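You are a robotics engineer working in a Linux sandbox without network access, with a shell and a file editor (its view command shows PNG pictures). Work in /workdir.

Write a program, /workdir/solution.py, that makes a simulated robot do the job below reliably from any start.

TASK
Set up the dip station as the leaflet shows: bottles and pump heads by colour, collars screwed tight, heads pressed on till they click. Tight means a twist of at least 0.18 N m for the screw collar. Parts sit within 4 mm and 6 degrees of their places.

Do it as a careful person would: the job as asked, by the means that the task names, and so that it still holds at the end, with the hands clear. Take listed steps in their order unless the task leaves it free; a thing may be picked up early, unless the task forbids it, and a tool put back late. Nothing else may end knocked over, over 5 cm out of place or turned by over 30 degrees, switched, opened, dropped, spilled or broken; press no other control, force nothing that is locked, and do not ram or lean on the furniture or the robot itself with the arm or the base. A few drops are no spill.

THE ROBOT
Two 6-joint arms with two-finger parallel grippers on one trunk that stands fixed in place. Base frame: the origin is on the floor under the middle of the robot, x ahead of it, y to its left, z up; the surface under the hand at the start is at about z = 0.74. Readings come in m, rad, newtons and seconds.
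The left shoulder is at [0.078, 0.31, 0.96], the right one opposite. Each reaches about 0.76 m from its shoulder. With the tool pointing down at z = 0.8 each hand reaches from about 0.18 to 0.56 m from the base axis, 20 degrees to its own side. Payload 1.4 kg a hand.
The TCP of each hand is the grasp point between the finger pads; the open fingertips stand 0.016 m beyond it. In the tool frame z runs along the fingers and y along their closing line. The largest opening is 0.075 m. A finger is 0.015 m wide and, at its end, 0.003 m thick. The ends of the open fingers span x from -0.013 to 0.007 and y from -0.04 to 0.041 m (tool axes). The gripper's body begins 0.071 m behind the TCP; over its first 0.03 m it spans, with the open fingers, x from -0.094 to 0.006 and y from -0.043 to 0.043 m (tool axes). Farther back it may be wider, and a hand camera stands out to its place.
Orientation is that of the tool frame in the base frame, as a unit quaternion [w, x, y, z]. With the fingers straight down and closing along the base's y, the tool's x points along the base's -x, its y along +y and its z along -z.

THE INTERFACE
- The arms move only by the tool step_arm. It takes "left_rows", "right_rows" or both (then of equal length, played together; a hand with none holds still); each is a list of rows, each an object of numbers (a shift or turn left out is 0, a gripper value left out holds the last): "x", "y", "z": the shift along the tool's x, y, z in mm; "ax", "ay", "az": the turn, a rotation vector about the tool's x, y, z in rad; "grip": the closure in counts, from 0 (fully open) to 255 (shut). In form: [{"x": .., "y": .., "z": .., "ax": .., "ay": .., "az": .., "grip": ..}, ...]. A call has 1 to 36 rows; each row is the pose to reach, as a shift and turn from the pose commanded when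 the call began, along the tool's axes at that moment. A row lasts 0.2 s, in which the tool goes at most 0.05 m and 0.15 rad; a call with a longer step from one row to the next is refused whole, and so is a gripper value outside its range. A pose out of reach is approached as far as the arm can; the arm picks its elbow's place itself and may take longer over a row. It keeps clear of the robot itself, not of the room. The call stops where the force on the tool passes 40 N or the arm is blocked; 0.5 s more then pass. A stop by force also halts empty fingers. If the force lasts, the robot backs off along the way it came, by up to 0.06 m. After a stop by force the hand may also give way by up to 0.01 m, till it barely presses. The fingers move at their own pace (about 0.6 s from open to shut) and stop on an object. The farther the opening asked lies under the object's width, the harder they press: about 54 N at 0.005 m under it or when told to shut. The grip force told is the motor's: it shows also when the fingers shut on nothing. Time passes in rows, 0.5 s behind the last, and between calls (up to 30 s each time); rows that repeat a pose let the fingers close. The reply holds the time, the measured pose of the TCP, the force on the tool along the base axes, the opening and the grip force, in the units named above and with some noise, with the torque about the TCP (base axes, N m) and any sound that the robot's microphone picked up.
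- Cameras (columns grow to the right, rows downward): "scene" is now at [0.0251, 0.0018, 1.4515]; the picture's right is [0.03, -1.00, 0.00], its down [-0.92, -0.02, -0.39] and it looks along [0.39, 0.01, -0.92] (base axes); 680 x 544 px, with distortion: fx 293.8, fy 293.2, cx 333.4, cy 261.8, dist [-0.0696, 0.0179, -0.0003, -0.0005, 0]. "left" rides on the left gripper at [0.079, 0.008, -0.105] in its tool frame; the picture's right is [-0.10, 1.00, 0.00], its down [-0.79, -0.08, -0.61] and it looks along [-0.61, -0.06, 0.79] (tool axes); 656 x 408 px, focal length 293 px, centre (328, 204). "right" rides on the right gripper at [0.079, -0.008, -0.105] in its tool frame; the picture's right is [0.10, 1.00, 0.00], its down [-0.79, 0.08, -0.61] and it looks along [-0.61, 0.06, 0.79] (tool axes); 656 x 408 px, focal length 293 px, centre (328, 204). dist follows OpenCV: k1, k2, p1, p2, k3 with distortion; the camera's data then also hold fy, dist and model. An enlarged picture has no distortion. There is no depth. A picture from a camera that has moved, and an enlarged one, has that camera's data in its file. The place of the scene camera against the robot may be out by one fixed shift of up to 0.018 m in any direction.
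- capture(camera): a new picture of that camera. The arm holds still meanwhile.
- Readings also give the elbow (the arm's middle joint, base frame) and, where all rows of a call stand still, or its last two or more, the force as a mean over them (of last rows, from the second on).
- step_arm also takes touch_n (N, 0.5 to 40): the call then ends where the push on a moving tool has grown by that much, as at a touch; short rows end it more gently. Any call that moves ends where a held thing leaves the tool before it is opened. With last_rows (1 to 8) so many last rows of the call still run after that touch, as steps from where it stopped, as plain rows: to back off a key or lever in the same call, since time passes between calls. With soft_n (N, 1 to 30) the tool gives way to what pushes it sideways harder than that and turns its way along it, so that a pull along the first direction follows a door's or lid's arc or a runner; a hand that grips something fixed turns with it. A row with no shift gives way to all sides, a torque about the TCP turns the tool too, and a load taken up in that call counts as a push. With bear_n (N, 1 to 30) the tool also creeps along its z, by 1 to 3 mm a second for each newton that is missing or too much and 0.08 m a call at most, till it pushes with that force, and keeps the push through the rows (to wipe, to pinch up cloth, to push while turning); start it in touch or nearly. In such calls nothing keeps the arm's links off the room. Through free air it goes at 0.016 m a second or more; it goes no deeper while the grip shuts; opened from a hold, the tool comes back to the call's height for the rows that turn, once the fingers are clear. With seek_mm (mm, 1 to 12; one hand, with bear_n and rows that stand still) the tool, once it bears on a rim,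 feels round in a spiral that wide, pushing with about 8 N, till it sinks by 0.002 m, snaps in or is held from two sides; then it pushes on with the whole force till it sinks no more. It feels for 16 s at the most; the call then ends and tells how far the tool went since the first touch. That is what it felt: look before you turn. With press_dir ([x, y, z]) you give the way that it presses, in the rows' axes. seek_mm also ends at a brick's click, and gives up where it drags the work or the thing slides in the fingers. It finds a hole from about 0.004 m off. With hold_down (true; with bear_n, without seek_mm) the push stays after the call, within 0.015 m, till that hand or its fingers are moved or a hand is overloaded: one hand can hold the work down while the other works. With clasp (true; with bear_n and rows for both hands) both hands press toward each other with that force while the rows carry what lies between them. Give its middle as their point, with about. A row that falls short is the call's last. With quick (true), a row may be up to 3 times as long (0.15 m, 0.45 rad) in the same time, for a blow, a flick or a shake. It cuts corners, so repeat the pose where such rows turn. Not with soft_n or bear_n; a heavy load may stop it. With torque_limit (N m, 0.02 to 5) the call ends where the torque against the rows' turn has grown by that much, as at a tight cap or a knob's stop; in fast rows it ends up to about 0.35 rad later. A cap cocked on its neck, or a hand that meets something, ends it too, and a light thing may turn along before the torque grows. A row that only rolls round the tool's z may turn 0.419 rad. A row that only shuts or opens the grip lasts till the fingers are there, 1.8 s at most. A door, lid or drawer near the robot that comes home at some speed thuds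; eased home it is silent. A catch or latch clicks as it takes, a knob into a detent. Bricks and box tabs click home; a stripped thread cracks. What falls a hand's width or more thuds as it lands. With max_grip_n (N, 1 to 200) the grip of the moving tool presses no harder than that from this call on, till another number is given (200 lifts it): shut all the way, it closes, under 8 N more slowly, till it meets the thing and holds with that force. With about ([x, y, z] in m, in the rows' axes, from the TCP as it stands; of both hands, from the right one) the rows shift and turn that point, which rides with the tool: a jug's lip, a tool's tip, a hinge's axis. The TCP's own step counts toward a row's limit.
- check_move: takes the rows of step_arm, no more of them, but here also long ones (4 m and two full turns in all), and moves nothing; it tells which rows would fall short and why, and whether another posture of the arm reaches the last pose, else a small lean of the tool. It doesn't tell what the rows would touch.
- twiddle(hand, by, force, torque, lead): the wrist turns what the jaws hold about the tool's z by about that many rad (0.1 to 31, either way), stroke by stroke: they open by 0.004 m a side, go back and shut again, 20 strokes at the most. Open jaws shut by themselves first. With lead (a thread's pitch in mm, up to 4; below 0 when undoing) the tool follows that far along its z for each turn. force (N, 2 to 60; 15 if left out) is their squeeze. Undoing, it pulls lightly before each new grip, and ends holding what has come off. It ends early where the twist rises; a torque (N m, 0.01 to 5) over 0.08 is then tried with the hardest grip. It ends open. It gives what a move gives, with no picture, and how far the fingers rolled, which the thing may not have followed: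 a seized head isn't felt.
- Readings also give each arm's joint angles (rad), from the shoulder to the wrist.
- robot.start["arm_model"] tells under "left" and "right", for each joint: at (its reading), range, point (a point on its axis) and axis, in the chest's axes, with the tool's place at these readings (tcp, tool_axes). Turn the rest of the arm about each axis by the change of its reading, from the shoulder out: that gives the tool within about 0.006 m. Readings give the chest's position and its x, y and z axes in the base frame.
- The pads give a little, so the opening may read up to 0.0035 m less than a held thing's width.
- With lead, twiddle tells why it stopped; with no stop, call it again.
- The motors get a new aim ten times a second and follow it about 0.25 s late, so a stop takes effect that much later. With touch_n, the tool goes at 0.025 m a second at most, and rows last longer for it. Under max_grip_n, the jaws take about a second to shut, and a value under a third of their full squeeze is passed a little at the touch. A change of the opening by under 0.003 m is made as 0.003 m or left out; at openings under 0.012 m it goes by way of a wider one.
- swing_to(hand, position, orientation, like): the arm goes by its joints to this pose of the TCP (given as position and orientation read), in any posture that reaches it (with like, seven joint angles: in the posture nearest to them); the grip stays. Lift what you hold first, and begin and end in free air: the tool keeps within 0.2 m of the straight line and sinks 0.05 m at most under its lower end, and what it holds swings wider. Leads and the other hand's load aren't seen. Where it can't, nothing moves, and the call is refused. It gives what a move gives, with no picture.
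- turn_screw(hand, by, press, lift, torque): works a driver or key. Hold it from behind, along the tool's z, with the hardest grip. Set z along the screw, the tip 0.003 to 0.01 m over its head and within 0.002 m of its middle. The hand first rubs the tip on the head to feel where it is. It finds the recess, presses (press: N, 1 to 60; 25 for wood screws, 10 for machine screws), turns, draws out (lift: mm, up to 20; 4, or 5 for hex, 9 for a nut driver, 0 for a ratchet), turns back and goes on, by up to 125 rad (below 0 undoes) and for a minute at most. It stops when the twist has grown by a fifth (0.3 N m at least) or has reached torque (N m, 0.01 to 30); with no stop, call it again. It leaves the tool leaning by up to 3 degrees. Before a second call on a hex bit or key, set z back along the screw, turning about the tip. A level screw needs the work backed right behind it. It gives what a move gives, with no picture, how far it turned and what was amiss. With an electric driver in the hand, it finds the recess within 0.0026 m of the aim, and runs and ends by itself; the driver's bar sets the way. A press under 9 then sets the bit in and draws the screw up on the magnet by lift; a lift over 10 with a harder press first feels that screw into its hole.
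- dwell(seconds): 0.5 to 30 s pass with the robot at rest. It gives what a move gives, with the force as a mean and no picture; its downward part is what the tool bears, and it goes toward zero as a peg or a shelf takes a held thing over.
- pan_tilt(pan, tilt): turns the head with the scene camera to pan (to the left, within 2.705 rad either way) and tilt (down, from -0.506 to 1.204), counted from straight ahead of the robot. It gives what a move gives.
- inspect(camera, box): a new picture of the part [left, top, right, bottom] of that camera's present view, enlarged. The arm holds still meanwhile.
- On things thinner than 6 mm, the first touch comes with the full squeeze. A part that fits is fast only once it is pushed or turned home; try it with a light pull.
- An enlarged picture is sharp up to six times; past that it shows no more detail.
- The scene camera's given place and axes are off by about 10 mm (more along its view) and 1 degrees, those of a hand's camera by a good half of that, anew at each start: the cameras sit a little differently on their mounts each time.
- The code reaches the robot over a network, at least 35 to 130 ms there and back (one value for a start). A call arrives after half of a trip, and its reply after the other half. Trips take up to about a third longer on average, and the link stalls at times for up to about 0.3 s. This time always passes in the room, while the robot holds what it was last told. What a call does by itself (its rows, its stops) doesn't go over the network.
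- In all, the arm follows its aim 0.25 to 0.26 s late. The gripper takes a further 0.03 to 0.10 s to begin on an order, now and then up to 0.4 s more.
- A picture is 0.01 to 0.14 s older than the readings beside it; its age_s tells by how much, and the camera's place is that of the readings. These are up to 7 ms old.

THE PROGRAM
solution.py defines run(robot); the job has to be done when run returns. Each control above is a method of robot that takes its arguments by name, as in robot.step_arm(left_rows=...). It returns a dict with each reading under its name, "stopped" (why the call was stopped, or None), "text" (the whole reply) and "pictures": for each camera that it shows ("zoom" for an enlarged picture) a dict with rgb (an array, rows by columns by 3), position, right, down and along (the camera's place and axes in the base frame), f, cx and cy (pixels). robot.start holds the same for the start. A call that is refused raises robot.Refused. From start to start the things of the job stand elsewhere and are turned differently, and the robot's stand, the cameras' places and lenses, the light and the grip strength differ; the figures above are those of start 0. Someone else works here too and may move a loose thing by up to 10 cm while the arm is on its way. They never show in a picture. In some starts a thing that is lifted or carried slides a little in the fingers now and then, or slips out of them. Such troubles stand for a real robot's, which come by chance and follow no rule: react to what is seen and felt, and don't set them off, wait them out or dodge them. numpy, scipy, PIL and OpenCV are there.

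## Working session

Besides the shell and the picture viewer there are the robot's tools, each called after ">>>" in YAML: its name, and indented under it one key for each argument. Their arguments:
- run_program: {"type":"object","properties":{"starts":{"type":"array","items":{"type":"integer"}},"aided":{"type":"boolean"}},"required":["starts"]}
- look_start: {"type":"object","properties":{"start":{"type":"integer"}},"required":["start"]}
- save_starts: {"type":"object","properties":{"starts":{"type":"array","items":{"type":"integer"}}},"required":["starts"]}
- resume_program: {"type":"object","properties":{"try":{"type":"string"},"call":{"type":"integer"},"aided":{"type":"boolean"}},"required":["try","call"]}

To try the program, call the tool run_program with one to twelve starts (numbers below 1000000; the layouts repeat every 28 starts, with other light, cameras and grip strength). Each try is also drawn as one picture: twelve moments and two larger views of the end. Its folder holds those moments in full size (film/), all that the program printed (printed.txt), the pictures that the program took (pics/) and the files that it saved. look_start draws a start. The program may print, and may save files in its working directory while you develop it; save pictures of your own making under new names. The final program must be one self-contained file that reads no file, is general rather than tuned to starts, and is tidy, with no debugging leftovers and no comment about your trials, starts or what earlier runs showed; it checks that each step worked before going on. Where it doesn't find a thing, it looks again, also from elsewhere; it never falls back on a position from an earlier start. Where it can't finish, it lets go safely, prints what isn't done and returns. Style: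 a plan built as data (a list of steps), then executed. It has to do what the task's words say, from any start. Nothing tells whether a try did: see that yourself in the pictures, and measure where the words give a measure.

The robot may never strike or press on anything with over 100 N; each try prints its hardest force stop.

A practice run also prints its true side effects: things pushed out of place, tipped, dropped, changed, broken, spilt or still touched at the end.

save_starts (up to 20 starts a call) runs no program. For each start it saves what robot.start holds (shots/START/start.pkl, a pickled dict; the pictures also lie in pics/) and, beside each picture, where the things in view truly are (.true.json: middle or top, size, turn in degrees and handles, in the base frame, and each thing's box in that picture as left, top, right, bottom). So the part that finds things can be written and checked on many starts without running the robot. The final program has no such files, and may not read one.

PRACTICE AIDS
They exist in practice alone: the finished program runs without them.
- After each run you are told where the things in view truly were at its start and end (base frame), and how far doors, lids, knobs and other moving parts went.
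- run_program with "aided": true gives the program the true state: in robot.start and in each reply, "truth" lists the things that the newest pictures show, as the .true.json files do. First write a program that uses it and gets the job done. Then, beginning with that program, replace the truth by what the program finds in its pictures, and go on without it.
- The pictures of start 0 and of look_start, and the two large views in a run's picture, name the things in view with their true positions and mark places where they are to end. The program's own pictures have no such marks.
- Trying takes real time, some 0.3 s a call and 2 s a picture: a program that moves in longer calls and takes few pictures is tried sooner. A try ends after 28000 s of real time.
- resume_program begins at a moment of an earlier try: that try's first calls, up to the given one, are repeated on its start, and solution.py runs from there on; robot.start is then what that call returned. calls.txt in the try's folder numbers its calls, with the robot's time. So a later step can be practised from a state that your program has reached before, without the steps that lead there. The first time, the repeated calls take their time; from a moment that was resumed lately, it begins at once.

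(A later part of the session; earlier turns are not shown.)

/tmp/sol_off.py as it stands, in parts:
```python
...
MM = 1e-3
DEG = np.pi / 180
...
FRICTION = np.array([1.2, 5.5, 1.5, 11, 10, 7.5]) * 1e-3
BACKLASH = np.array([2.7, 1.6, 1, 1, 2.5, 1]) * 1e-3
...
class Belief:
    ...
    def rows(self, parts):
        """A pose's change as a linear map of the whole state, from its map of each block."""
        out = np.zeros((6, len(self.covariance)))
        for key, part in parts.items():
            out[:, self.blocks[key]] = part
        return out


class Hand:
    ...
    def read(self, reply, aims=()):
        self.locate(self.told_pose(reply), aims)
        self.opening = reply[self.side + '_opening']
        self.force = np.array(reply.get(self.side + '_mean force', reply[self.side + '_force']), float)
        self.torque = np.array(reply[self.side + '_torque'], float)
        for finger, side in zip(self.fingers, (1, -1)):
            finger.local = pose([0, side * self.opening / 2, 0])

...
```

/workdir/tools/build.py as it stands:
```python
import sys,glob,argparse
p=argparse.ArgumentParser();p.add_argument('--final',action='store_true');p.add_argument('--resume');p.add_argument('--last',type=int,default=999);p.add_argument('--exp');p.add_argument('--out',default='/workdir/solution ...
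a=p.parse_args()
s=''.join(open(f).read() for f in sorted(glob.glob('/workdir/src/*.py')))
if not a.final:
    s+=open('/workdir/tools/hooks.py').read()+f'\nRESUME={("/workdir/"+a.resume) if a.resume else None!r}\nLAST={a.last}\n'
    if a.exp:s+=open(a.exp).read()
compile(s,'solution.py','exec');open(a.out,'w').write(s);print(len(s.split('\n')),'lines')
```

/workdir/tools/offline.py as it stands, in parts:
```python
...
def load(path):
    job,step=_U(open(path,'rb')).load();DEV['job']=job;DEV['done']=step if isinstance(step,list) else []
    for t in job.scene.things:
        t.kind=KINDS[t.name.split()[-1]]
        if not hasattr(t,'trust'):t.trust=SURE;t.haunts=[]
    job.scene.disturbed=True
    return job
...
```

>>> run_program:
  starts: [0,7,2,5,3,6]
  aided: true

```text
start 0: the program ran to its end; ended at 1883 s after 1357 calls; force stops 0; side effects: none; picture: runs/037_start0/film.png
truly, at the start (base frame, m): drip pan middle [0.38, 0.172, 0.752], turned -61.0 degrees; red dip bottle middle [0.68, 0.226, 0.801], turned -93.0 degrees; pump middle [0.628, -0.24, 0.826], turned -90.0 degrees; yellow dip bottle middle [0.525, 0.213, 0.801], turned -97.0 degrees; pump middle [0.628, -0.3, 0.826], turned -90.0 degrees; green dip bottle middle [0.627, 0.407, 0.801], turned -46.0 degrees; pump middle [0.628, -0.36, 0.826], turned -90.0 degrees; screw collar middle [0.56, -0.216, 0.749], turned -94.0 degrees; red pump head middle [0.343, -0.15, 0.752], turned 172.0 degrees; screw collar middle [0.484, -0.251, 0.749], turned -95.0 degrees; yellow pump head middle [0.335, -0.29, 0.752], turned -168.0 degrees; screw collar middle [0.56, -0.371, 0.749], turned -85.0 degrees; green pump head middle [0.42, -0.017, 0.752], turned -151.0 degrees
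truly, at the end (base frame, m): drip pan middle [0.54, -0.001, 0.758], turned -90.0 degrees; red dip bottle middle [0.608, 0.085, 0.807], turned -91.0 degrees; pump middle [0.608, 0.085, 0.834], turned -52.0 degrees; yellow dip bottle middle [0.608, 0.0, 0.807], turned -90.0 degrees; pump middle [0.607, 0.0, 0.834], turned -59.0 degrees; green dip bottle middle [0.608, -0.085, 0.807], turned -90.0 degrees; pump middle [0.609, -0.084, 0.834], turned -70.0 degrees; screw collar middle [0.608, 0.085, 0.865], turned -70.0 degrees; red pump head middle [0.343, -0.15, 0.752], turned 172.0 degrees; screw collar middle [0.412, -0.151, 0.749], turned -139.0 degrees; yellow pump head middle [0.335, -0.29, 0.752], turned -168.0 degrees; screw collar middle [0.608, 0.0, 0.865], turned -48.0 degrees; green pump head middle [0.42, -0.017, 0.752], turned -151.0 degrees; leaflet middle [0.848, 0.251, 0.873], turned -87.0 degrees
screw a collar onto the left bottle: the collar slipped out of the fingers
screw a collar onto the middle bottle: a collar doesn't go over its pump
screw a collar onto the right bottle: a collar doesn't go over its pump
screw a collar onto the right bottle: a collar doesn't go over its pump
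screw a collar onto the right bottle: a collar doesn't go over its pump
screw a collar onto the right bottle: a collar doesn't go over its pump
screw a collar onto the right bottle: a collar doesn't go over its pump
screw a collar onto the right bottle: a collar doesn't go over its pump
screw a collar onto the right bottle: a collar doesn't go over its pump
the collar slipped out of the fingers
left: 5

start 7: the program ran to its end; ended at 1567 s after 1033 calls; force stops 0; side effects: none; picture: runs/037_start7/film.png
truly, at the start (base frame, m): drip pan middle [0.411, 0.24, 0.752], turned -121.0 degrees; red dip bottle middle [0.648, 0.204, 0.801], turned -76.0 degrees; pump middle [0.628, -0.24, 0.826], turned -90.0 degrees; yellow dip bottle middle [0.563, 0.222, 0.801], turned -74.0 degrees; pump middle [0.628, -0.3, 0.826], turned -90.0 degrees; green dip bottle middle [0.435, 0.396, 0.801], turned -70.0 degrees; pump middle [0.628, -0.36, 0.826], turned -90.0 degrees; screw collar middle [0.518, -0.212, 0.749], turned -106.0 degrees; red pump head middle [0.4, -0.289, 0.752], turned -173.0 degrees; screw collar middle [0.516, -0.279, 0.749], turned -96.0 degrees; yellow pump head middle [0.443, -0.401, 0.752], turned 163.0 degrees; screw collar middle [0.548, -0.391, 0.749], turned -96.0 degrees; green pump head middle [0.405, -0.052, 0.752], turned -126.0 degrees
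truly, at the end (base frame, m): drip pan middle [0.539, 0.0, 0.758], turned -90.0 degrees; red dip bottle middle [0.608, 0.085, 0.807], turned -90.0 degrees; pump middle [0.608, 0.086, 0.834], turned -71.0 degrees; yellow dip bottle middle [0.608, 0.001, 0.807], turned 90.0 degrees; pump middle [0.609, 0.001, 0.834], turned -64.0 degrees; green dip bottle middle [0.608, -0.085, 0.807], turned 180.0 degrees; pump middle [0.608, -0.085, 0.834], turned -58.0 degrees; screw collar middle [0.608, -0.085, 0.865], turned -128.0 degrees; red pump head middle [0.592, 0.086, 0.912], turned -90.0 degrees; screw collar middle [0.608, 0.001, 0.865], turned -89.0 degrees; yellow pump head middle [0.592, 0.001, 0.912], turned -89.0 degrees; screw collar middle [0.608, 0.085, 0.865], turned -71.0 degrees; green pump head middle [0.592, -0.085, 0.913], turned -90.0 degrees
put the middle bottle into its pocket: the yellow bottle slipped out of the fingers
put the middle bottle into its pocket: the yellow bottle isn't where it was
put the middle bottle into its pocket: the yellow bottle slipped out of the fingers
screw a collar onto the middle bottle: a collar doesn't go over its pump
left: 0

start 2: the program ran to its end; ended at 1838 s after 1328 calls; force stops 0; side effects: none; picture: runs/037_start2/film.png
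truly, at the start (base frame, m): drip pan middle [0.362, 0.149, 0.752], turned -72.0 degrees; red dip bottle middle [0.533, 0.301, 0.801], turned -105.0 degrees; pump middle [0.628, -0.24, 0.826], turned -90.0 degrees; yellow dip bottle middle [0.571, 0.2, 0.801], turned -102.0 degrees; pump middle [0.628, -0.3, 0.826], turned -90.0 degrees; green dip bottle middle [0.46, 0.419, 0.801], turned -87.0 degrees; pump middle [0.628, -0.36, 0.826], turned -90.0 degrees; screw collar middle [0.431, -0.076, 0.749], turned -68.0 degrees; red pump head middle [0.352, -0.194, 0.752], turned 152.0 degrees; screw collar middle [0.554, -0.251, 0.749], turned -76.0 degrees; yellow pump head middle [0.433, -0.328, 0.752], turned 175.0 degrees; screw collar middle [0.53, -0.329, 0.749], turned -89.0 degrees; green pump head middle [0.417, -0.175, 0.752], turned -176.0 degrees
truly, at the end (base frame, m): drip pan middle [0.54, -0.001, 0.758], turned -90.0 degrees; red dip bottle middle [0.609, 0.084, 0.807], turned -90.0 degrees; pump middle [0.609, 0.084, 0.834], turned -76.0 degrees; yellow dip bottle middle [0.608, 0.0, 0.807], turned -90.0 degrees; pump middle [0.607, 0.0, 0.834], turned -52.0 degrees; green dip bottle middle [0.608, -0.085, 0.807], turned -91.0 degrees; pump middle [0.608, -0.085, 0.834], turned -54.0 degrees; screw collar middle [0.609, 0.084, 0.865], turned -67.0 degrees; red pump head middle [0.592, 0.084, 0.912], turned -89.0 degrees; screw collar middle [0.608, 0.0, 0.865], turned -44.0 degrees; yellow pump head middle [0.591, 0.0, 0.912], turned -90.0 degrees; screw collar middle [0.608, -0.085, 0.865], turned -92.0 degrees; green pump head middle [0.592, -0.085, 0.913], turned -91.0 degrees; leaflet middle [0.763, 0.174, 0.873], turned -89.0 degrees
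put the drip pan into its recess: the pan doesn't go in
screw a collar onto the left bottle: a collar doesn't go over its pump
screw a collar onto the left bottle: a collar doesn't go over its pump
left: 0

start 5: the program ran to its end; ended at 1876 s after 1303 calls; force stops 0; side effects: none; picture: runs/037_start5/film.png
truly, at the start (base frame, m): drip pan middle [0.381, 0.24, 0.752], turned -94.0 degrees; red dip bottle middle [0.556, 0.313, 0.801], turned -92.0 degrees; pump middle [0.628, -0.24, 0.826], turned -90.0 degrees; yellow dip bottle middle [0.538, 0.24, 0.801], turned -106.0 degrees; pump middle [0.628, -0.3, 0.826], turned -90.0 degrees; green dip bottle middle [0.471, 0.397, 0.801], turned -76.0 degrees; pump middle [0.628, -0.36, 0.826], turned -90.0 degrees; screw collar middle [0.508, -0.179, 0.749], turned -108.0 degrees; red pump head middle [0.356, -0.151, 0.752], turned 165.0 degrees; screw collar middle [0.562, -0.272, 0.749], turned -104.0 degrees; yellow pump head middle [0.345, -0.252, 0.752], turned -156.0 degrees; screw collar middle [0.561, -0.377, 0.749], turned -77.0 degrees; green pump head middle [0.442, -0.04, 0.752], turned -141.0 degrees
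truly, at the end (base frame, m): drip pan middle [0.539, 0.0, 0.758], turned -90.0 degrees; red dip bottle middle [0.608, 0.085, 0.807], turned -90.0 degrees; pump middle [0.608, 0.085, 0.834], turned -53.0 degrees; yellow dip bottle middle [0.608, 0.0, 0.807], turned -90.0 degrees; pump middle [0.608, 0.0, 0.834], turned -63.0 degrees; green dip bottle middle [0.607, -0.086, 0.807], turned -90.0 degrees; pump middle [0.608, -0.086, 0.834], turned -75.0 degrees; screw collar middle [0.608, 0.085, 0.865], turned -107.0 degrees; red pump head middle [0.591, 0.084, 0.912], turned -90.0 degrees; screw collar middle [0.607, -0.086, 0.865], turned -110.0 degrees; yellow pump head middle [0.592, 0.0, 0.912], turned -90.0 degrees; screw collar middle [0.608, 0.0, 0.865], turned -42.0 degrees; green pump head middle [0.591, -0.086, 0.912], turned -90.0 degrees; leaflet middle [0.745, 0.317, 0.873], turned -84.0 degrees
screw a collar onto the left bottle: a collar doesn't go over its pump
screw a collar onto the middle bottle: a collar doesn't go over its pump
there is no place to put the collar down
there is no place to put the collar down
there is no place to put the collar down
screw a collar onto the right bottle: a collar doesn't go over its pump
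screw a collar onto the left bottle: a collar doesn't go over its pump
screw a collar onto the middle bottle: the collar isn't where it was
screw a collar onto the middle bottle: the collar isn't where it was
press the head onto the middle pump: the yellow head doesn't click on
left: 0

start 3: the program ran to its end; ended at 552 s after 342 calls; force stops 0; side effects: none; picture: runs/037_start3/film.png
truly, at the start (base frame, m): drip pan middle [0.405, 0.263, 0.752], turned -78.0 degrees; red dip bottle middle [0.645, 0.315, 0.801], turned -88.0 degrees; pump middle [0.628, -0.24, 0.826], turned -90.0 degrees; yellow dip bottle middle [0.535, 0.241, 0.801], turned -68.0 degrees; pump middle [0.628, -0.3, 0.826], turned -90.0 degrees; green dip bottle middle [0.499, 0.411, 0.801], turned -95.0 degrees; pump middle [0.628, -0.36, 0.826], turned -90.0 degrees; screw collar middle [0.525, -0.2, 0.749], turned -119.0 degrees; red pump head middle [0.329, -0.181, 0.752], turned 167.0 degrees; screw collar middle [0.495, -0.274, 0.749], turned -79.0 degrees; yellow pump head middle [0.441, -0.348, 0.752], turned -146.0 degrees; screw collar middle [0.539, -0.37, 0.749], turned -53.0 degrees; green pump head middle [0.342, -0.038, 0.752], turned -168.0 degrees
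truly, at the end (base frame, m): drip pan middle [0.54, 0.0, 0.758], turned -90.0 degrees; red dip bottle middle [0.608, 0.085, 0.807], turned -90.0 degrees; pump middle [0.608, 0.086, 0.834], turned -47.0 degrees; yellow dip bottle middle [0.608, 0.0, 0.807], turned -90.0 degrees; pump middle [0.609, 0.001, 0.834], turned -60.0 degrees; green dip bottle middle [0.609, -0.085, 0.807], turned -90.0 degrees; pump middle [0.61, -0.084, 0.834], turned -75.0 degrees; screw collar middle [0.525, -0.2, 0.749], turned -119.0 degrees; red pump head middle [0.329, -0.181, 0.752], turned 167.0 degrees; screw collar middle [0.495, -0.274, 0.749], turned -79.0 degrees; yellow pump head middle [0.441, -0.348, 0.752], turned -146.0 degrees; screw collar middle [0.539, -0.37, 0.749], turned -53.0 degrees; green pump head middle [0.342, -0.038, 0.752], turned -168.0 degrees
put a pump into the left bottle: the pump slipped out of the fingers
put a pump into the left bottle: no grasp takes the pump to its place
put a pump into the left bottle: no grasp takes the pump to its place
put a pump into the left bottle: no grasp takes the pump to its place
put a pump into the left bottle: no grasp takes the pump to its place
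put a pump into the left bottle: no grasp takes the pump to its place
put a pump into the left bottle: no grasp takes the pump to its place
left: 8

start 6: the program ran to its end; ended at 1691 s after 1093 calls; force stops 0; side effects: none; picture: runs/037_start6/film.png
truly, at the start (base frame, m): drip pan middle [0.361, 0.167, 0.752], turned -102.0 degrees; red dip bottle middle [0.657, 0.293, 0.801], turned -74.0 degrees; pump middle [0.628, -0.24, 0.826], turned -90.0 degrees; pump middle [0.628, -0.3, 0.826], turned -90.0 degrees; green dip bottle middle [0.57, 0.38, 0.801], turned -52.0 degrees; pump middle [0.628, -0.36, 0.826], turned -90.0 degrees; screw collar middle [0.403, -0.075, 0.749], turned -93.0 degrees; red pump head middle [0.315, -0.223, 0.752], turned -169.0 degrees; screw collar middle [0.518, -0.213, 0.749], turned -83.0 degrees; yellow pump head middle [0.444, -0.371, 0.752], turned -151.0 degrees; screw collar middle [0.518, -0.298, 0.749], turned -87.0 degrees; green pump head middle [0.409, -0.169, 0.752], turned 177.0 degrees
truly, at the end (base frame, m): drip pan middle [0.54, 0.0, 0.758], turned -90.0 degrees; red dip bottle middle [0.608, 0.085, 0.807], turned -90.0 degrees; pump middle [0.608, 0.085, 0.834], turned -44.0 degrees; yellow dip bottle middle [0.607, 0.0, 0.807], turned -90.0 degrees; pump middle [0.607, 0.0, 0.834], turned -63.0 degrees; green dip bottle middle [0.608, -0.086, 0.807], turned -90.0 degrees; pump middle [0.608, -0.086, 0.834], turned -61.0 degrees; screw collar middle [0.608, 0.085, 0.865], turned -90.0 degrees; red pump head middle [0.592, 0.085, 0.912], turned -90.0 degrees; screw collar middle [0.607, 0.0, 0.865], turned -50.0 degrees; yellow pump head middle [0.591, 0.0, 0.912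], turned -90.0 degrees; screw collar middle [0.608, -0.086, 0.865], turned -92.0 degrees; green pump head middle [0.591, -0.086, 0.912], turned -89.0 degrees; leaflet middle [0.814, 0.266, 0.873], turned -90.0 degrees
screw a collar onto the left bottle: a collar doesn't go over its pump
screw a collar onto the middle bottle: a collar doesn't go over its pump
screw a collar onto the middle bottle: a collar doesn't go over its pump
left: 0
```

```bash
cd /workdir; for s in 0 7 3; do echo == $s; grep -B3 -A8 "slipped\|slid in" runs/037_start$s/log.txt | grep -v "look" | cut -c1-170 | grep -v "^--" | head -48; done
```

```text
== 0
[333 490s]   confirm collar True 0.96 95 w0.90 m0.97  moved [ 0. -0. -0.  0. -0.  0.] err [-0.9  0.   0.2] yaw 4.1 tilt 0
[337 495s]   gripped 35.7 [-1.6 -1.4 -0.6 -0.4  0.2 -0.3] [ 0.7 -0.7 -0.2]
[338 496s]    robot: left stopped in row 5 (left hand): the held thing left the tool; the commanded pose is now the measured one 
[338 496s] TROUBLE the collar slipped out of the fingers
[343 502s] STEP 11 screw a collar onto the middle bottle
[345 505s]   found collar 1.00 53 w1.00 m0.99 g0.96 s1.00 [-172.9   59.5    0.2   -0.    -0.1   -0. ] err [-0.9  0.5  0.2] yaw 5.0 tilt 0 0.6s
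[345 505s] HOP collar right lean 40 True [619.   -3.3 862.2] tilt 0>0
[349 515s]   confirm collar True 0.94 79 w0.90 m1.00  moved [ 0. -0. -0.  0. -0.  0.] err [ 0.  -0.3  0.4] yaw -5.0 tilt 0
[1348 1868s]   confirm collar True 0.58 114 w0.68 m1.00  moved [ 0.   0.  -0.  -0.1  0.2  0. ] err [ 0.4 -0.5  0.4] yaw 6.7 tilt 4
[1350 1874s]    robot: right stopped in row 16 (right hand): the held thing left the tool; the commanded pose is now the measured one 
[1350 1874s] TROUBLE in recovery the collar slipped out of the fingers
[1355 1880s] STEP 16 take the hands clear
[1357 1883s] LEFT ['screw a collar onto the right bottle', 'press the head onto the middle pump', 'press the head onto the left pump', 'press the head onto the right pump
[1357 1883s] END
== 7
[83 127s]   confirm yellow bottle True 0.77 210 w0.74 m0.91  moved [ 3.3 -0.   0.7 -0.2 -0.7  0.2] err [1.8 2.  1.4] yaw -0.2 tilt 2
[84 130s]    robot: left stopped in row 7 (left hand): the held thing left the tool; the commanded pose is now the measured one 
[84 130s] TROUBLE the yellow bottle slipped out of the fingers
[89 136s] STEP 5 put the left bottle into its pocket
[93 144s]   found yellow bottle 0.94 153 w0.93 m0.86 g0.92 s1.00 [ -76.9  170.3   24.  -104.    37.4  104.5] err [-0.9  0.1  0.3] yaw -35.5 tilt 90 1.3s
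[93 144s] HOP red bottle left lean 50 True [606.2  67.  745.7] tilt 0>0
[95 148s]   confirm red bottle True 0.93 211 w0.92 m0.91  moved [ 0.1  0.   0.   0.  -0.  -0.1] err [0.1 1.  0.4] yaw 0.9 tilt 0
[234 352s]   confirm yellow bottle True 0.76 206 w0.44 m0.94  moved [ 0.1  1.7 -3.7  1.3  0.   0. ] err [-1.7  3.4 -1.4] yaw -19.8 tilt 89
[235 356s]    robot: left stopped in row 13 (left hand): the held thing left the tool; the commanded pose is now the measured one 
[235 356s] TROUBLE the yellow bottle slipped out of the fingers
[240 362s] STEP 4 put the middle bottle into its pocket
[242 366s]   found yellow bottle 0.97 120 w0.96 m0.87 g0.87 s1.00 [-199.5  166.3   24.4  -57.2   76.2   57.4] err [-0.5  0.9  0.4] yaw -16.6 tilt 90 1.2s
[244 370s] HOP yellow bottle left lean 70 True [603.2 -18.5 745.6] tilt 90>0
[246 375s]   confirm yellow bottle True 0.97 213 w0.93 m0.94  moved [-0.6 -0.2  0.5 -0.1 -0.1 -0. ] err [-1.   1.   0.8] yaw -16.5 tilt 90
== 3
[221 327s]   confirm pump True 0.73 269 w0.79 m1.00  moved [ 0.4 -1.1 -1.1 -0.1  0.1 -0. ] err [ 1.7 -0.9  1.4] yaw -0.9 tilt 0
[221 327s]   line up [ 0.9 -0.7 -0.6 -0.1  0.1 -0.4]
[222 334s]    robot: right stopped in row 26 (right hand): the held thing left the tool; the commanded pose is now the measured one 
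[222 334s] TROUBLE the pump slipped out of the fingers
[227 340s] STEP 8 put a pump into the middle bottle
[233 351s]   found pump 0.57 35 w0.36 m0.94 g0.88 s0.99 [ 96.4 283.8   3.7  63.9  66.6 -69.7] err [ 99.4 122.6 -84.1] yaw 7.3 tilt 0 0.9s
[233 351s] HOP pump right lean 70 True [607.5 -18.5 758.2] tilt 0>0
```

```bash
cd /workdir; grep -B32 -m1 "go over" runs/037_start6/log.txt | grep -v "look\|confirm\|TOUCH" | cut -c1-120; echo; grep -h "HUNG" runs/037_start*/log.txt | cut -c1-80 | head -20
```

```text
[311 496s]   lowered [ 1.7 -1.   6.7 -0.1 -0.8 -0.2] [-2.5  0.7  0.6]
[312 497s]   lowered [ 1.9 -1.2  6.6 -0.1 -0.5 -0.2] [-4.5  2.1 -0.4]
[315 500s]   line up [ 1.   0.3  1.7 -0.3  0.4  0.3]
[316 503s]   lowered [-3.4  2.1  2.2  0.1  1.5  0.4] [ 1.3  0.  -1.4]
[317 505s]   lowered [ 2.9  0.7  2.3  0.3 -0.9 -0. ] [ 3.  -2.2  0.4]
[318 507s]   lowered [ 2.2 -0.6  0.2  0.1 -0.9  0. ] [-0.3  0.1  0.3]
[319 509s]   lowered [ 4.1 -1.8 16.5 -0.2 -1.4 -0.1] [-2.7  1.5 -0.9]
[320 510s]   lowered [ 4.7 -2.  15.4 -0.2 -1.3 -0.1] [-3.1  1.4 -1.1]
[323 513s]   line up [-2.4 -0.9 -1.9 -0.3  0.7 -0.4]
[331 522s]   line up [-0.2 -0.2  0.4 -0.3 -0.1 -0.1]
[332 525s]   lowered [ 2.3 -0.5 -0.2 -0.  -0.7  0.1] [ 0.  -1.5  0.2]
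[333 526s]   lowered [ 3.7 -1.  15.1  0.  -0.6  0.1] [-2.3  0.2 -0.6]
[334 528s]   lowered [-1.5 -0.1 -3.7  0.1  0.5 -0. ] [ 1.5 -1.6  0.6]
[335 530s]   lowered [-0.2 -0.6 14.1 -0.   0.1 -0.1] [-2.2  1.2 -0.9]
[336 531s]   lowered [ 3.3 -2.2 14.5 -0.4 -0.8 -0.1] [-2.8  1.7  0.8]
[337 534s] TROUBLE a collar doesn't go over its pump

[577 801s] HUNG [  0.1   0.2 116.2   0.7   0.1  14.6]
[732 1038s] HUNG [  0.3   0.5 116.1   0.2   0.4 -30. ]
[610 809s] HUNG [  0.4   0.1 115.9   0.   -0.   45.1]
[780 1060s] HUNG [  0.6  -0.  116.1  -0.1   0.   15.1]
[1047 1431s] HUNG [  0.6  -0.2 116.   -0.5   0.3 -59.8]
[663 921s] HUNG [  0.6   0.3 116.1   0.2   0.2  15.1]
[776 1106s] HUNG [  0.8   0.1 116.1  -0.2   0.2 -60.4]
[963 1424s] HUNG [ -0.2  -0.2 116.    0.1  -0.5 -45. ]
[509 758s] HUNG [  0.4   0.7 116.2  -0.1   0.1  14.8]
[620 951s] HUNG [  0.8  -0.1 116.1   0.3   0.1  30.1]
[823 1275s] HUNG [  0.7   0.1 116.2  -0.    0.1 -44.9]
[448 670s] HUNG [  0.4   0.2 116.1   0.2  -0.1 -45.1]
[619 940s] HUNG [  0.3   0.1 116.    0.1   0.4  89.8]
[763 1165s] HUNG [  0.4   0.5 116.2   0.2   0.2  29.8]
```

```bash
cd /workdir; cat > /tmp/t.py <<'E'
exec(open('/workdir/tools/offline.py').read())
band=FRICTION+BACKLASH
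np.set_printoptions(precision=1,suppress=True,linewidth=200)
for r in (0,2,3,5,6,7):
    log=pickle.load(open(f'/workdir/runs/037_start{r}/log.pkl','rb'))
    stops={int(l[1:].split()[0]) for l in open(f'/workdir/runs/037_start{r}/log.txt') if 'stopped in' in l}
    for side in ('left','right'):
        L=[l for l in log if l['side']==side];rows=[]
        for a,b in zip(L,L[1:]):
            if b['name']!='step_arm' or b['call'] in stops or np.allclose(a['aim'],b['aim']) or 'torque_limit' in b['args'] or 30<b['opening']/MM<38 and abs(b['torque'][2])>.15:continue
            d=b['aim']-a['angles']
            if np.abs(d).max()>.2:continue
            lead=np.clip((a['aim']-a['angles'])/band,-1,1)
            rows.append((lead,d,b['aim']-b['angles'],a['aim']-a['angles'],np.full(6,a['call'] in stops)))
        lead,d,res,prev,st=map(np.array,zip(*rows))
        out=[]
        for j in range(6):
            big=(np.abs(d[:,j])>band[j]+.004)&(st[:,j]==0);s=np.sign(d[:,j]);short=(res[:,j]*s-band[j])*1e3
            rev=big&(lead[:,j]*s<-.5);same=big&(lead[:,j]*s>.5)
            out.append('%5.1f±%3.1f/%5.1f±%3.1f'%(np.median(short[rev]),1.48*np.median(np.abs(short[rev]-np.median(short[rev]))),np.median(short[same]),1.48*np.median(np.abs(short[same]-np.median(short[same])))))
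        print(r,side[0],len(rows),' |'.join(out))
E
python /tmp/t.py 2>&1 | grep -v Warn
```

```text
0 l 118   0.0±0.9/ -0.9±2.4 |  2.2±4.2/ -0.3±5.4 |  1.0±6.7/  1.0±6.3 |  0.7±11.5/  2.1±8.6 | -0.3±3.7/ -1.4±1.6 |  5.2±4.2/  0.3±6.0
0 r 409  -2.0±1.8/ -0.3±1.3 |  0.9±4.8/  0.8±3.7 | -0.6±6.0/ -0.3±7.4 |  1.9±13.7/  0.6±7.5 |  0.4±5.1/ -1.3±4.9 |  2.2±4.8/ -0.1±5.3
2 l 353  -1.1±2.6/ -0.7±3.5 |  0.3±5.3/  1.6±6.0 | -0.6±4.7/ -0.4±8.4 | -0.1±6.4/ -0.2±7.7 |  0.2±5.2/ -0.8±6.2 |  0.6±3.6/  1.6±5.2
2 r 202  -1.3±2.2/ -0.2±2.7 | -0.2±5.8/  1.8±3.5 | -1.7±7.6/ -0.3±7.8 |  0.9±4.7/ -0.0±5.1 | -3.6±4.0/ -3.8±6.3 |  0.9±2.3/  0.9±6.7
3 l 69   2.1±1.2/ -1.2±0.2 |  0.9±4.4/  1.6±5.5 | -3.3±6.6/  0.7±9.1 |  0.1±2.6/  0.9±5.7 | -1.2±1.8/ -0.9±4.3 |  3.0±0.8/ -2.8±2.3
3 r 28  -0.6±2.4/  1.0±4.2 | -1.1±5.0/ -0.2±0.8 |  0.3±2.3/ -2.5±5.1 | -6.1±1.1/ -0.1±3.9 | -1.7±3.6/ -1.6±5.1 |  1.7±0.0/ -0.8±1.9
5 l 278  -2.2±0.8/  1.8±3.3 | -0.1±3.5/  1.5±4.9 | -0.0±6.1/  0.4±9.1 | -1.6±9.8/ -0.6±9.4 |  0.4±2.6/  1.5±5.3 | 10.0±3.1/  0.6±5.4
5 r 168  -0.2±2.2/  0.4±1.5 |  1.0±3.9/ -0.5±3.5 |  1.2±6.5/  0.3±6.4 |  7.7±9.4/  0.6±7.1 |  0.9±3.6/  1.9±6.1 |  3.4±8.4/  2.2±4.5
6 l 186   0.2±0.2/  0.9±3.3 | -1.8±6.2/  0.6±5.0 |  2.4±8.0/ -1.4±8.3 |  1.9±13.7/  1.1±10.4 | -2.4±4.7/ -2.5±4.1 |  7.7±3.4/  0.3±3.9
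6 r 184  -0.6±1.5/ -0.7±2.1 | -1.9±2.8/ -0.9±6.0 | -0.9±5.9/ -0.4±6.5 | -0.6±7.0/  1.4±6.8 | -2.7±1.5/ -0.3±4.5 |  4.8±3.5/  2.4±4.5
7 l 135   0.2±2.2/ -0.6±1.2 |  1.8±2.5/  2.0±4.5 | -1.9±5.6/ -2.5±9.2 |  2.0±6.3/ -0.8±9.4 | -2.1±4.8/ -1.4±5.1 |  6.4±4.2/  1.7±6.8
7 r 207  -1.1±1.5/ -0.6±1.0 | -0.6±4.3/  1.4±3.9 |  1.9±5.1/  1.5±7.6 |  2.2±9.0/  0.6±7.9 | -2.6±5.3/ -0.7±3.3 |  4.9±4.4/  1.1±4.5
```

```bash
cd /workdir; cat > /tmp/t.py <<'E'
exec(open('/workdir/tools/offline.py').read())
band=FRICTION+BACKLASH
log=pickle.load(open(f'/workdir/runs/037_start6/log.pkl','rb'))
stops={int(l[1:].split()[0]) for l in open(f'/workdir/runs/037_start6/log.txt') if 'stopped in' in l}
L=[l for l in log if l['side']=='left' and 310<=l['call']<=337 and l['name']=='step_arm']
f=lambda v:' '.join('%6.1f'%x for x in v)
print('band',f(band*1e3),L[0]['angles']/DEG)
for a,b in zip(L,L[1:]):
    rb=a['angles']+np.clip((a['aim']-a['angles']),-band,band)
    print(b['call'],'S' if b['call'] in stops else ' ','T' if 'touch_n' in b['args'] else ' ','cmd',f((b['aim']-rb)[:4]*1e3),'| moved',f((b['angles']-a['angles'])[:4]*1e3),'| left',f((b['aim']-b['angles'])[:4]*1e3),'| %.1fs'%(b['clock']-a['clock']))
E
python /tmp/t.py
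```

```text
band    3.9    7.1    2.5   12.0   12.5    8.5 [-22.9  47.6  48.1  44.7  -6.1  -8.4]
311 S T cmd    0.6   -3.5   50.1  -51.8 | moved    0.4    2.0   51.6  -62.8 | left    2.7    1.6    1.0   -1.0 | 2.0s
312 S T cmd    0.3    7.8  -18.5   16.9 | moved    0.3    7.8  -16.5   14.9 | left    2.7    1.6   -1.0    1.0 | 1.4s
313     cmd    2.8  -26.1 -158.2  193.9 | moved    4.0   -8.1 -186.0  206.9 | left    1.5  -16.4   26.7  -12.0 | 2.9s
316 S T cmd   -1.0    4.6   47.5  -17.5 | moved    0.6   -0.9   49.0  -28.5 | left   -0.1   -1.6    1.0   -1.0 | 2.9s
317   T cmd   -7.0  -15.6   52.8  -78.0 | moved   -3.0  -14.6   45.7  -71.9 | left   -4.0   -2.6    8.1   -7.2 | 1.7s
318   T cmd   -0.4   22.8   70.3  -74.0 | moved   -2.2    7.2   75.8  -84.2 | left   -2.1   12.9   -3.0    3.1 | 2.6s
319 S T cmd    1.9   -2.5   13.8  -26.5 | moved    0.0    3.0   10.3  -22.4 | left   -0.1    1.6    1.0   -1.0 | 1.5s
320 S T cmd   -0.5    4.2   -5.3   -0.6 | moved    0.0    4.2   -3.3   -0.6 | left   -0.6    1.6   -1.0   -1.0 | 1.3s
321     cmd    5.6  -19.3 -142.4  188.9 | moved    2.8   -4.2 -152.0  191.3 | left    2.2  -13.4    8.7   -3.4 | 2.4s
324     cmd   -2.5   -0.4   -7.2  -12.2 | moved    0.8   -4.8    2.9    3.3 | left   -1.1   -2.7   -7.6  -18.8 | 2.7s
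325     cmd   -2.0   11.0   -6.2   -6.0 | moved    0.0    4.6  -17.1    2.9 | left   -3.1    3.7    8.4  -20.9 | 1.2s
326     cmd   -1.6   -3.1    8.8   -9.5 | moved   -0.9    5.6   -3.7   -2.0 | left   -3.9   -5.0   15.0  -19.5 | 1.3s
327     cmd   -0.2   -7.7   12.2   -8.2 | moved    0.0   -0.0   20.1  -13.7 | left   -4.1  -12.7   -5.4   -6.5 | 1.2s
328     cmd   -0.2   -6.1   -2.5    7.6 | moved    0.0   -5.9    1.5   -0.5 | left   -4.1   -7.3   -6.6    1.6 | 1.3s
329     cmd   -0.2   -1.5   -3.4    8.1 | moved    0.0   -6.2    2.4   -2.2 | left   -4.1   -2.4   -8.4   11.9 | 1.2s
332   T cmd   -1.4   15.3   62.3  -83.4 | moved   -2.1    2.3   59.6  -72.2 | left   -3.2   10.5    0.2    0.6 | 3.5s
333 S T cmd    1.5    4.7   -0.6  -10.5 | moved    0.0   10.2    0.0   -8.9 | left   -1.7    1.6   -0.4   -1.0 | 1.2s
334   T cmd    1.3   -3.7   72.1  -69.1 | moved    0.0    0.0   66.9  -50.2 | left   -0.3   -2.1    4.8  -19.9 | 2.3s
335 S T cmd   -2.1    1.2    7.1   -4.8 | moved    0.0    0.0    8.6  -15.8 | left   -2.4   -0.9    1.0   -1.0 | 1.2s
336 S T cmd   -0.6    3.6    5.1  -23.3 | moved   -0.4    1.1    5.1  -23.3 | left   -2.7    1.6    1.0   -1.0 | 1.4s
337     cmd    4.2  -21.5 -140.7  178.4 | moved    0.5  -15.6 -124.8  163.3 | left    0.9   -4.3  -14.9   14.2 | 2.4s
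```

```bash
cd /workdir; grep -h -B9 "HUNG" runs/026_start[146]/log.txt | grep "lowered" | cut -c1-70 | awk '{printf "%s | ", $0} NR%2==0{print ""}' | head -9; echo; sed -n '/STEP 3/,/STEP 4/p' runs/037_start2/log.txt | grep "line up\|lowered\|not in\|HOP\|TROUBLE\|SEATED\|gripped\|confirm" | awk '/confirm/{c=$0;next} /not in/{print substr(c,1,150)} {print}' | cut -c1-150 | head -50
```

```text
[294 429s]   lowered [ 0.6  1.3  1.2  0.1 -0.1  0.2] [-0.3  0.6  0.8] | [295 431s]   lowered [-0.6  1.9  7.   0.3  0.4  0.3] [-1.4  1.3  0.2] | 
[296 433s]   lowered [ 2.3 -2.6  5.1 -0.3 -0.5 -0.3] [-2.5  1.6  1.5] | [372 579s]   lowered [-1.3 -1.2 -0.  -0.2  0.4  0.1] [0.8 0.3 1. ] | 
[373 580s]   lowered [-1.9 -1.6 13.9 -0.3  0.6  0.1] [ 0.5  1.2 -0.7] | [374 581s]   lowered [-1.9 -1.6 25.5 -0.4  0.8  0.1] [1.4 0.7 0.4] | 
[467 749s]   lowered [ 0.2  0.9  1.   0.  -0.2  0. ] [ 1.1 -0.1  0.6] | [468 751s]   lowered [-0.3  0.4 -0.9 -0.  -0.2  0. ] [-1.1  0.5  0.3] | 
[469 753s]   lowered [ 2.   0.6  3.7  0.  -0.2 -0.1] [-1.6 -1.1  3. ] | [287 415s]   lowered [ 0.3  1.1  0.3 -0.1 -0.2  0. ] [-0.8  0.8 -0.3] | 
[288 417s]   lowered [ 1.8  0.9  1.4 -0.1 -0.5 -0.1] [-1.6  1.   1.2] | [289 419s]   lowered [ 6.6 -0.9 13.1 -0.6 -1.7 -0.1] [-1.8  1.5 -0.3] | 
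[358 550s]   lowered [ 0.8  0.5 -1.9  0.  -0.1  0.1] [0.4 0.1 1.1] | [359 553s]   lowered [ 0.5  1.3 -3.1  0.1 -0.   0.2] [-1.5  0.2  0.6] | 
[360 554s]   lowered [ 1.1  0.4  5.  -0.1 -0.5  0.1] [-2.4  1.   3.1] | [459 722s]   lowered [-0.3 -0.7 -4.1 -0.2  0.5  0.3] [-0.5 -0.6  1.2] | 
[460 724s]   lowered [-0.  -2.  -3.6 -0.3  0.5 -0.2] [ 0.  -0.6  0.8] | [461 726s]   lowered [ 1.6 -1.5  4.6 -0.  -0.2 -0.3] [-2.4 -1.  -1.1] | 

[32 51s] HOP pan left lean 30 True [560.2   1.9 745.9] tilt 0>0
[44 69s]   gripped 49.3 [ 0.1 -0.  -0.5  0.3 -0.1 -0.1] [ 1.2 -0.3 -0.2]
[50 74s]   line up [-2.1  0.4  8.1  0.5  0.1  0.2]
[58 83s]   line up [ 2.  -1.2  5.7 -0.2 -0.1 -0.1]
[66 92s]   line up [ 1.2  5.1  2.6  0.  -0.3 -0.1]
[74 101s]   line up [-0.1 -0.5 -0.   0.2 -0.   0.3]
[75 105s]   lowered [-3.6  1.3  7.9  0.5  0.6  0.2] [-2.9  2.  -1. ]
[76 106s]   lowered [-3.5  0.8  7.   0.2  0.3  0.2] [ 4.  -2.9  5.2]
[78 106s]   confirm pan True 0.81 419 w0.75 m1.00  moved [-0.2  0.4 -0.1  0.1  0.3  0. ] err [ 0.4  1.3 -1.1] yaw 0.3 tilt 1
[78 106s]   not in [-3.4  0.1  7.9 -0.   0.5  0.2]
[81 109s]   line up [-5.   1.1 -2.4  0.1  0.9  0.2]
[89 118s]   line up [ 1.  -0.8  0.9 -0.  -0.2  0.1]
[95 125s]   line up [-1.   0.2 -2.7  0.2  0.2  0.1]
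[96 129s]   lowered [ 0.9 -2.8  6.7 -0.6 -0.1 -0. ] [-0.4 -0.5  0.5]
[97 131s]   lowered [ 0.3 -3.3  4.5 -0.8  0.2 -0.2] [-4.   1.9 -0.8]
[99 131s]   confirm pan True 0.78 382 w0.64 m1.00 WIDE 0.83 414 w0.82 m1.00 moved [-0.1  0.4  0.4 -0.7  0.3  0.1] err [-0.6  2.9 -0.6] yaw 0.1 tilt 2
[99 131s]   not in [ 0.7 -2.5  5.4 -1.7  0.6  0. ]
[102 134s]   line up [ 0.3 -2.1 -0.9 -1.7  0.7 -0.1]
[110 143s]   line up [-1.4 -2.9 -1.4 -0.5 -0.3  0.2]
[118 152s]   line up [-3.7  2.3 -2.8  0.6  0.9  0.2]
[124 159s]   line up [-0.6 -1.   0.7 -0.2  0.1  0.1]
[125 162s]   lowered [-0.3 -1.1  9.9 -0.1  0.1 -0. ] [-0.6  0.  -0.6]
[126 164s]   lowered [ 0.4 -4.1  3.2 -1.1 -0.3 -0.3] [-1.6  0.8  3.3]
[128 164s]   confirm pan True 0.78 371 w0.53 m1.00 WIDE 0.81 393 w0.75 m1.00 moved [-0.2  1.4  0.2 -0.3  0.3  0.1] err [-0.   2.7 -0.9] yaw -0.1 tilt 
[128 164s]   not in [ 0.4 -2.7  4.1 -1.7 -0.  -0.2]
[131 168s]   line up [-1.4 -1.5 -3.4 -1.6  0.1 -0.2]
[136 173s]   line up [-0.3 -2.2 -0.9 -0.  -0.2  0.1]
[144 182s]   line up [ 1.1 -0.1  1.4  0.2 -0.1  0.2]
[145 186s]   lowered [-4.5  2.7  7.5  0.7  0.8  0.1] [-0.4 -0.2  0.5]
[146 187s]   lowered [-4.6  2.7  7.3  0.5  0.5  0.1] [ 3.8 -2.6  4. ]
[148 187s]   confirm pan True 0.84 432 w0.76 m1.00  moved [ 0.  -0.2 -0.   0.   0.  -0. ] err [-0.7  1.9 -0.5] yaw 0.3 tilt 1
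[148 187s]   not in [-4.5  1.9  8.5  0.4  0.6  0.2]
[151 190s]   line up [-9.   3.3 -5.   0.6  1.3  0.1]
[159 200s]   line up [-3.1  0.8 -2.4  0.2  0.6  0.1]
[167 208s]   line up [-0.8  0.9 -1.7  0.4  0.2  0.3]
[172 214s]   line up [ 0.6 -1.1  0.4 -0.2 -0.4 -0. ]
[174 219s]   lowered [ 1.9 -5.   6.6 -1.3 -0.5 -0.3] [0.4 0.  1.2]
[175 220s]   lowered [ 1.6 -4.6  6.  -1.2 -0.2 -0.2] [-0.2  0.2  1.2]
[177 220s]   confirm pan True 0.83 407 w0.81 m1.00  moved [-0.1  0.1  0.1 -0.   0.1  0. ] err [-0.6  2.3 -0.2] yaw 0.1 tilt 2
[177 220s]   not in [ 0.8 -4.   4.8 -1.3  0.2 -0. ]
[178 224s] TROUBLE the pan doesn't go in
[188 237s]   lowered [-0.7  0.9 -0.7  0.2  0.1 -0.1] [-1.3  0.   2.3]
[194 243s] HOP pan left lean 30 True [560.3   1.5 745.8] tilt 0>0
[202 253s]   gripped 49.3 [ 0.  -1.1 -1.   0.1  0.3  0. ] [-0.6  0.9  1.6]
[208 258s]   line up [-1.7  4.5  9.4  0.6 -0.5 -0.3]
[216 268s]   line up [-3.   1.4 -2.6  0.4  0.8  0.1]
[221 273s]   line up [-0.1  0.5  1.2  0.1 -0.1  0.1]
[222 277s]   lowered [-0.1  0.6  4.6  0.1 -0.1  0.1] [-3.3  1.2 -0.9]
[223 279s]   lowered [-0.5  0.8  0.7  0.1 -0.1  0.1] [ 2.5 -1.1  4.1]
[230 286s] SEATED pan [-0.3  0.1  0.1  0.  -0.8  0.2]
```

```bash
cd /workdir; grep -n "TROUBLE\|HOP\|found\|STEP" runs/037_start5/log.txt | sed -n '/STEP 10/,/STEP 13/p' | cut -c1-170; sed -n '/STEP 13/,/TROUBLE/p' runs/037_start5/log.txt | grep "line up\|ON\|press\|HOP\|gripped" | cut -c1-100 | awk '/line up/{c=$0;next} c{print c;c=""} {print}'
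```

```text
246:[291 426s] STEP 10 screw a collar onto the left bottle
247:[291 426s] HOP collar left lean 50 True [609.6  65.1 862.1] tilt 0>0
317:[363 526s] TROUBLE a collar doesn't go over its pump
329:[378 543s] STEP 11 screw a collar onto the middle bottle
330:[378 543s] HOP collar right lean 50 True [606.7 -19.9 862.2] tilt 0>0
400:[453 644s] TROUBLE a collar doesn't go over its pump
404:[457 647s] TROUBLE in recovery there is no place to put the collar down
408:[461 650s] TROUBLE in recovery there is no place to put the collar down
412:[465 654s] TROUBLE in recovery there is no place to put the collar down
413:[466 655s] STEP 12 screw a collar onto the right bottle
414:[466 655s] HOP collar right lean 40 True [ 604.5 -105.4  862. ] tilt 0>0
477:[529 741s] TROUBLE a collar doesn't go over its pump
489:[545 760s] STEP 10 screw a collar onto the left bottle
490:[545 760s] HOP collar left lean 50 True [608.8  65.4 862. ] tilt 0>0
552:[606 846s] TROUBLE a collar doesn't go over its pump
564:[622 866s] STEP 11 screw a collar onto the middle bottle
565:[622 866s] HOP collar right lean 50 True [606.2 -19.8 862.1] tilt 10>0
569:[626 874s] TROUBLE the collar isn't where it was
570:[628 877s] STEP 12 screw a collar onto the right bottle
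571:[628 877s] HOP collar right lean 40 True [ 603.9 -105.2  862. ] tilt 0>0
633:[741 1058s] STEP 10 screw a collar onto the left bottle
634:[741 1058s] HOP collar left lean 50 True [608.5  65.5 862. ] tilt 0>0
696:[865 1255s] STEP 11 screw a collar onto the middle bottle
741:[953 1405s] HOP collar right lean 50 True [606.1 -19.7 862.1] tilt 10>0
745:[957 1415s] TROUBLE the collar isn't where it was
746:[959 1418s] STEP 11 screw a collar onto the middle bottle
748:[961 1420s]   found collar 0.77 27 w0.66 m1.00 g0.00 s0.92 [ -0.3  -0.3 122.7  -0.3  -0.3  45. ] err [-0.4 -0.3  0.7] yaw -6.0 tilt 0 0.6s
787:[1072 1595s] STEP 13 press the head onto the middle pump
[1072 1595s] STEP 13 press the head onto the middle pump
[1072 1595s] HOP yellow head left lean 50 True [606.9 -19.3 900.1] tilt 0>0
[1085 1616s]   gripped 28.6 [-1.   0.7 -0.1  0.2  0.2 -0.1] [ 0.6 -1.3 -1.1]
[1095 1628s]   line up [-0.1 -0.1 -0.6 -0.1 -0.   0.1]
[1098 1630s] ON [ 3.  -1.3 -1.4 -0.2 -0.9  0.3]
[1117 1649s]   line up [-0.9 -0.4 -0.8 -0.3  0.2 -0.1]
[1120 1653s] ON [ 3.4 -1.  -1.6 -0.4 -1.5  0.5]
[1129 1662s]   line up [ 0.9 -0.6  1.6 -0.1 -0.2 -0.1]
[1132 1664s] ON [ 3.7 -2.3  0.2 -0.6 -0.8 -0.1]
[1140 1672s]   line up [-0.5  0.1  0.7  0.2 -0.   0.1]
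[1143 1674s] ON [ 1.5 -1.3  5.8 -0.3 -0.6  0. ]
[1146 1676s]   line up [-0.  -0.3 -3.2 -0.  -0.3  0. ]
[1149 1679s] ON [ 2.  -1.7  0.3 -0.4 -0.8  0.1]
[1264 1823s] STEP 13 press the head onto the middle pump
[1264 1823s] HOP yellow head left lean 50 True [607.  -19.4 900.1] tilt 0>0
[1273 1840s]   gripped 28.6 [-0.2 -0.6  0.4 -0.1 -0.2 -0.2] [-0.8  0.2  1. ]
[1286 1853s]   line up [ 0.6  0.1  1.  -0.2 -0.1  0.1]
[1289 1857s] ON [ 0.8  0.8 -1.9 -0.  -0.1  0.4]
[1290 1860s]   press [-3.5  1.   3.8]
[1291 1861s]   press [-1.   0.1 10.5]
[1292 1862s]   press [-1.2 -0.  15.6]
[1293 1864s]   press [-0.8  0.2 16.6]
```

```bash
cd /workdir; ls; ls src tools; wc -l src/*; ls runs | tail -20
```

```text
pics
runs
shots
solution.py
src
start0
tools
view
src:
a_math.py
b_solid.py
c_models.py
d_vision.py
e_arm.py
f_scene.py
g_plan.py
h_job.py

tools:
base.py
build.py
dev.py
dry.py
ed.py
exp_collar1.py
hooks.py
kin.py
mont.py
offline.py
par.json
shape.py
shapes.py
sum.sh
world.py
   82 src/a_math.py
  129 src/b_solid.py
   83 src/c_models.py
  328 src/d_vision.py
  283 src/e_arm.py
  248 src/f_scene.py
  204 src/g_plan.py
  447 src/h_job.py
 1804 total
026_start4
026_start5
026_start6
026_start7
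027_start6
028_start6
029_start6
030_start6
031_start6
032_start4
033_start4
034_start4
035_start4
036_start4
037_start0
037_start2
037_start3
037_start5
037_start6
037_start7
```

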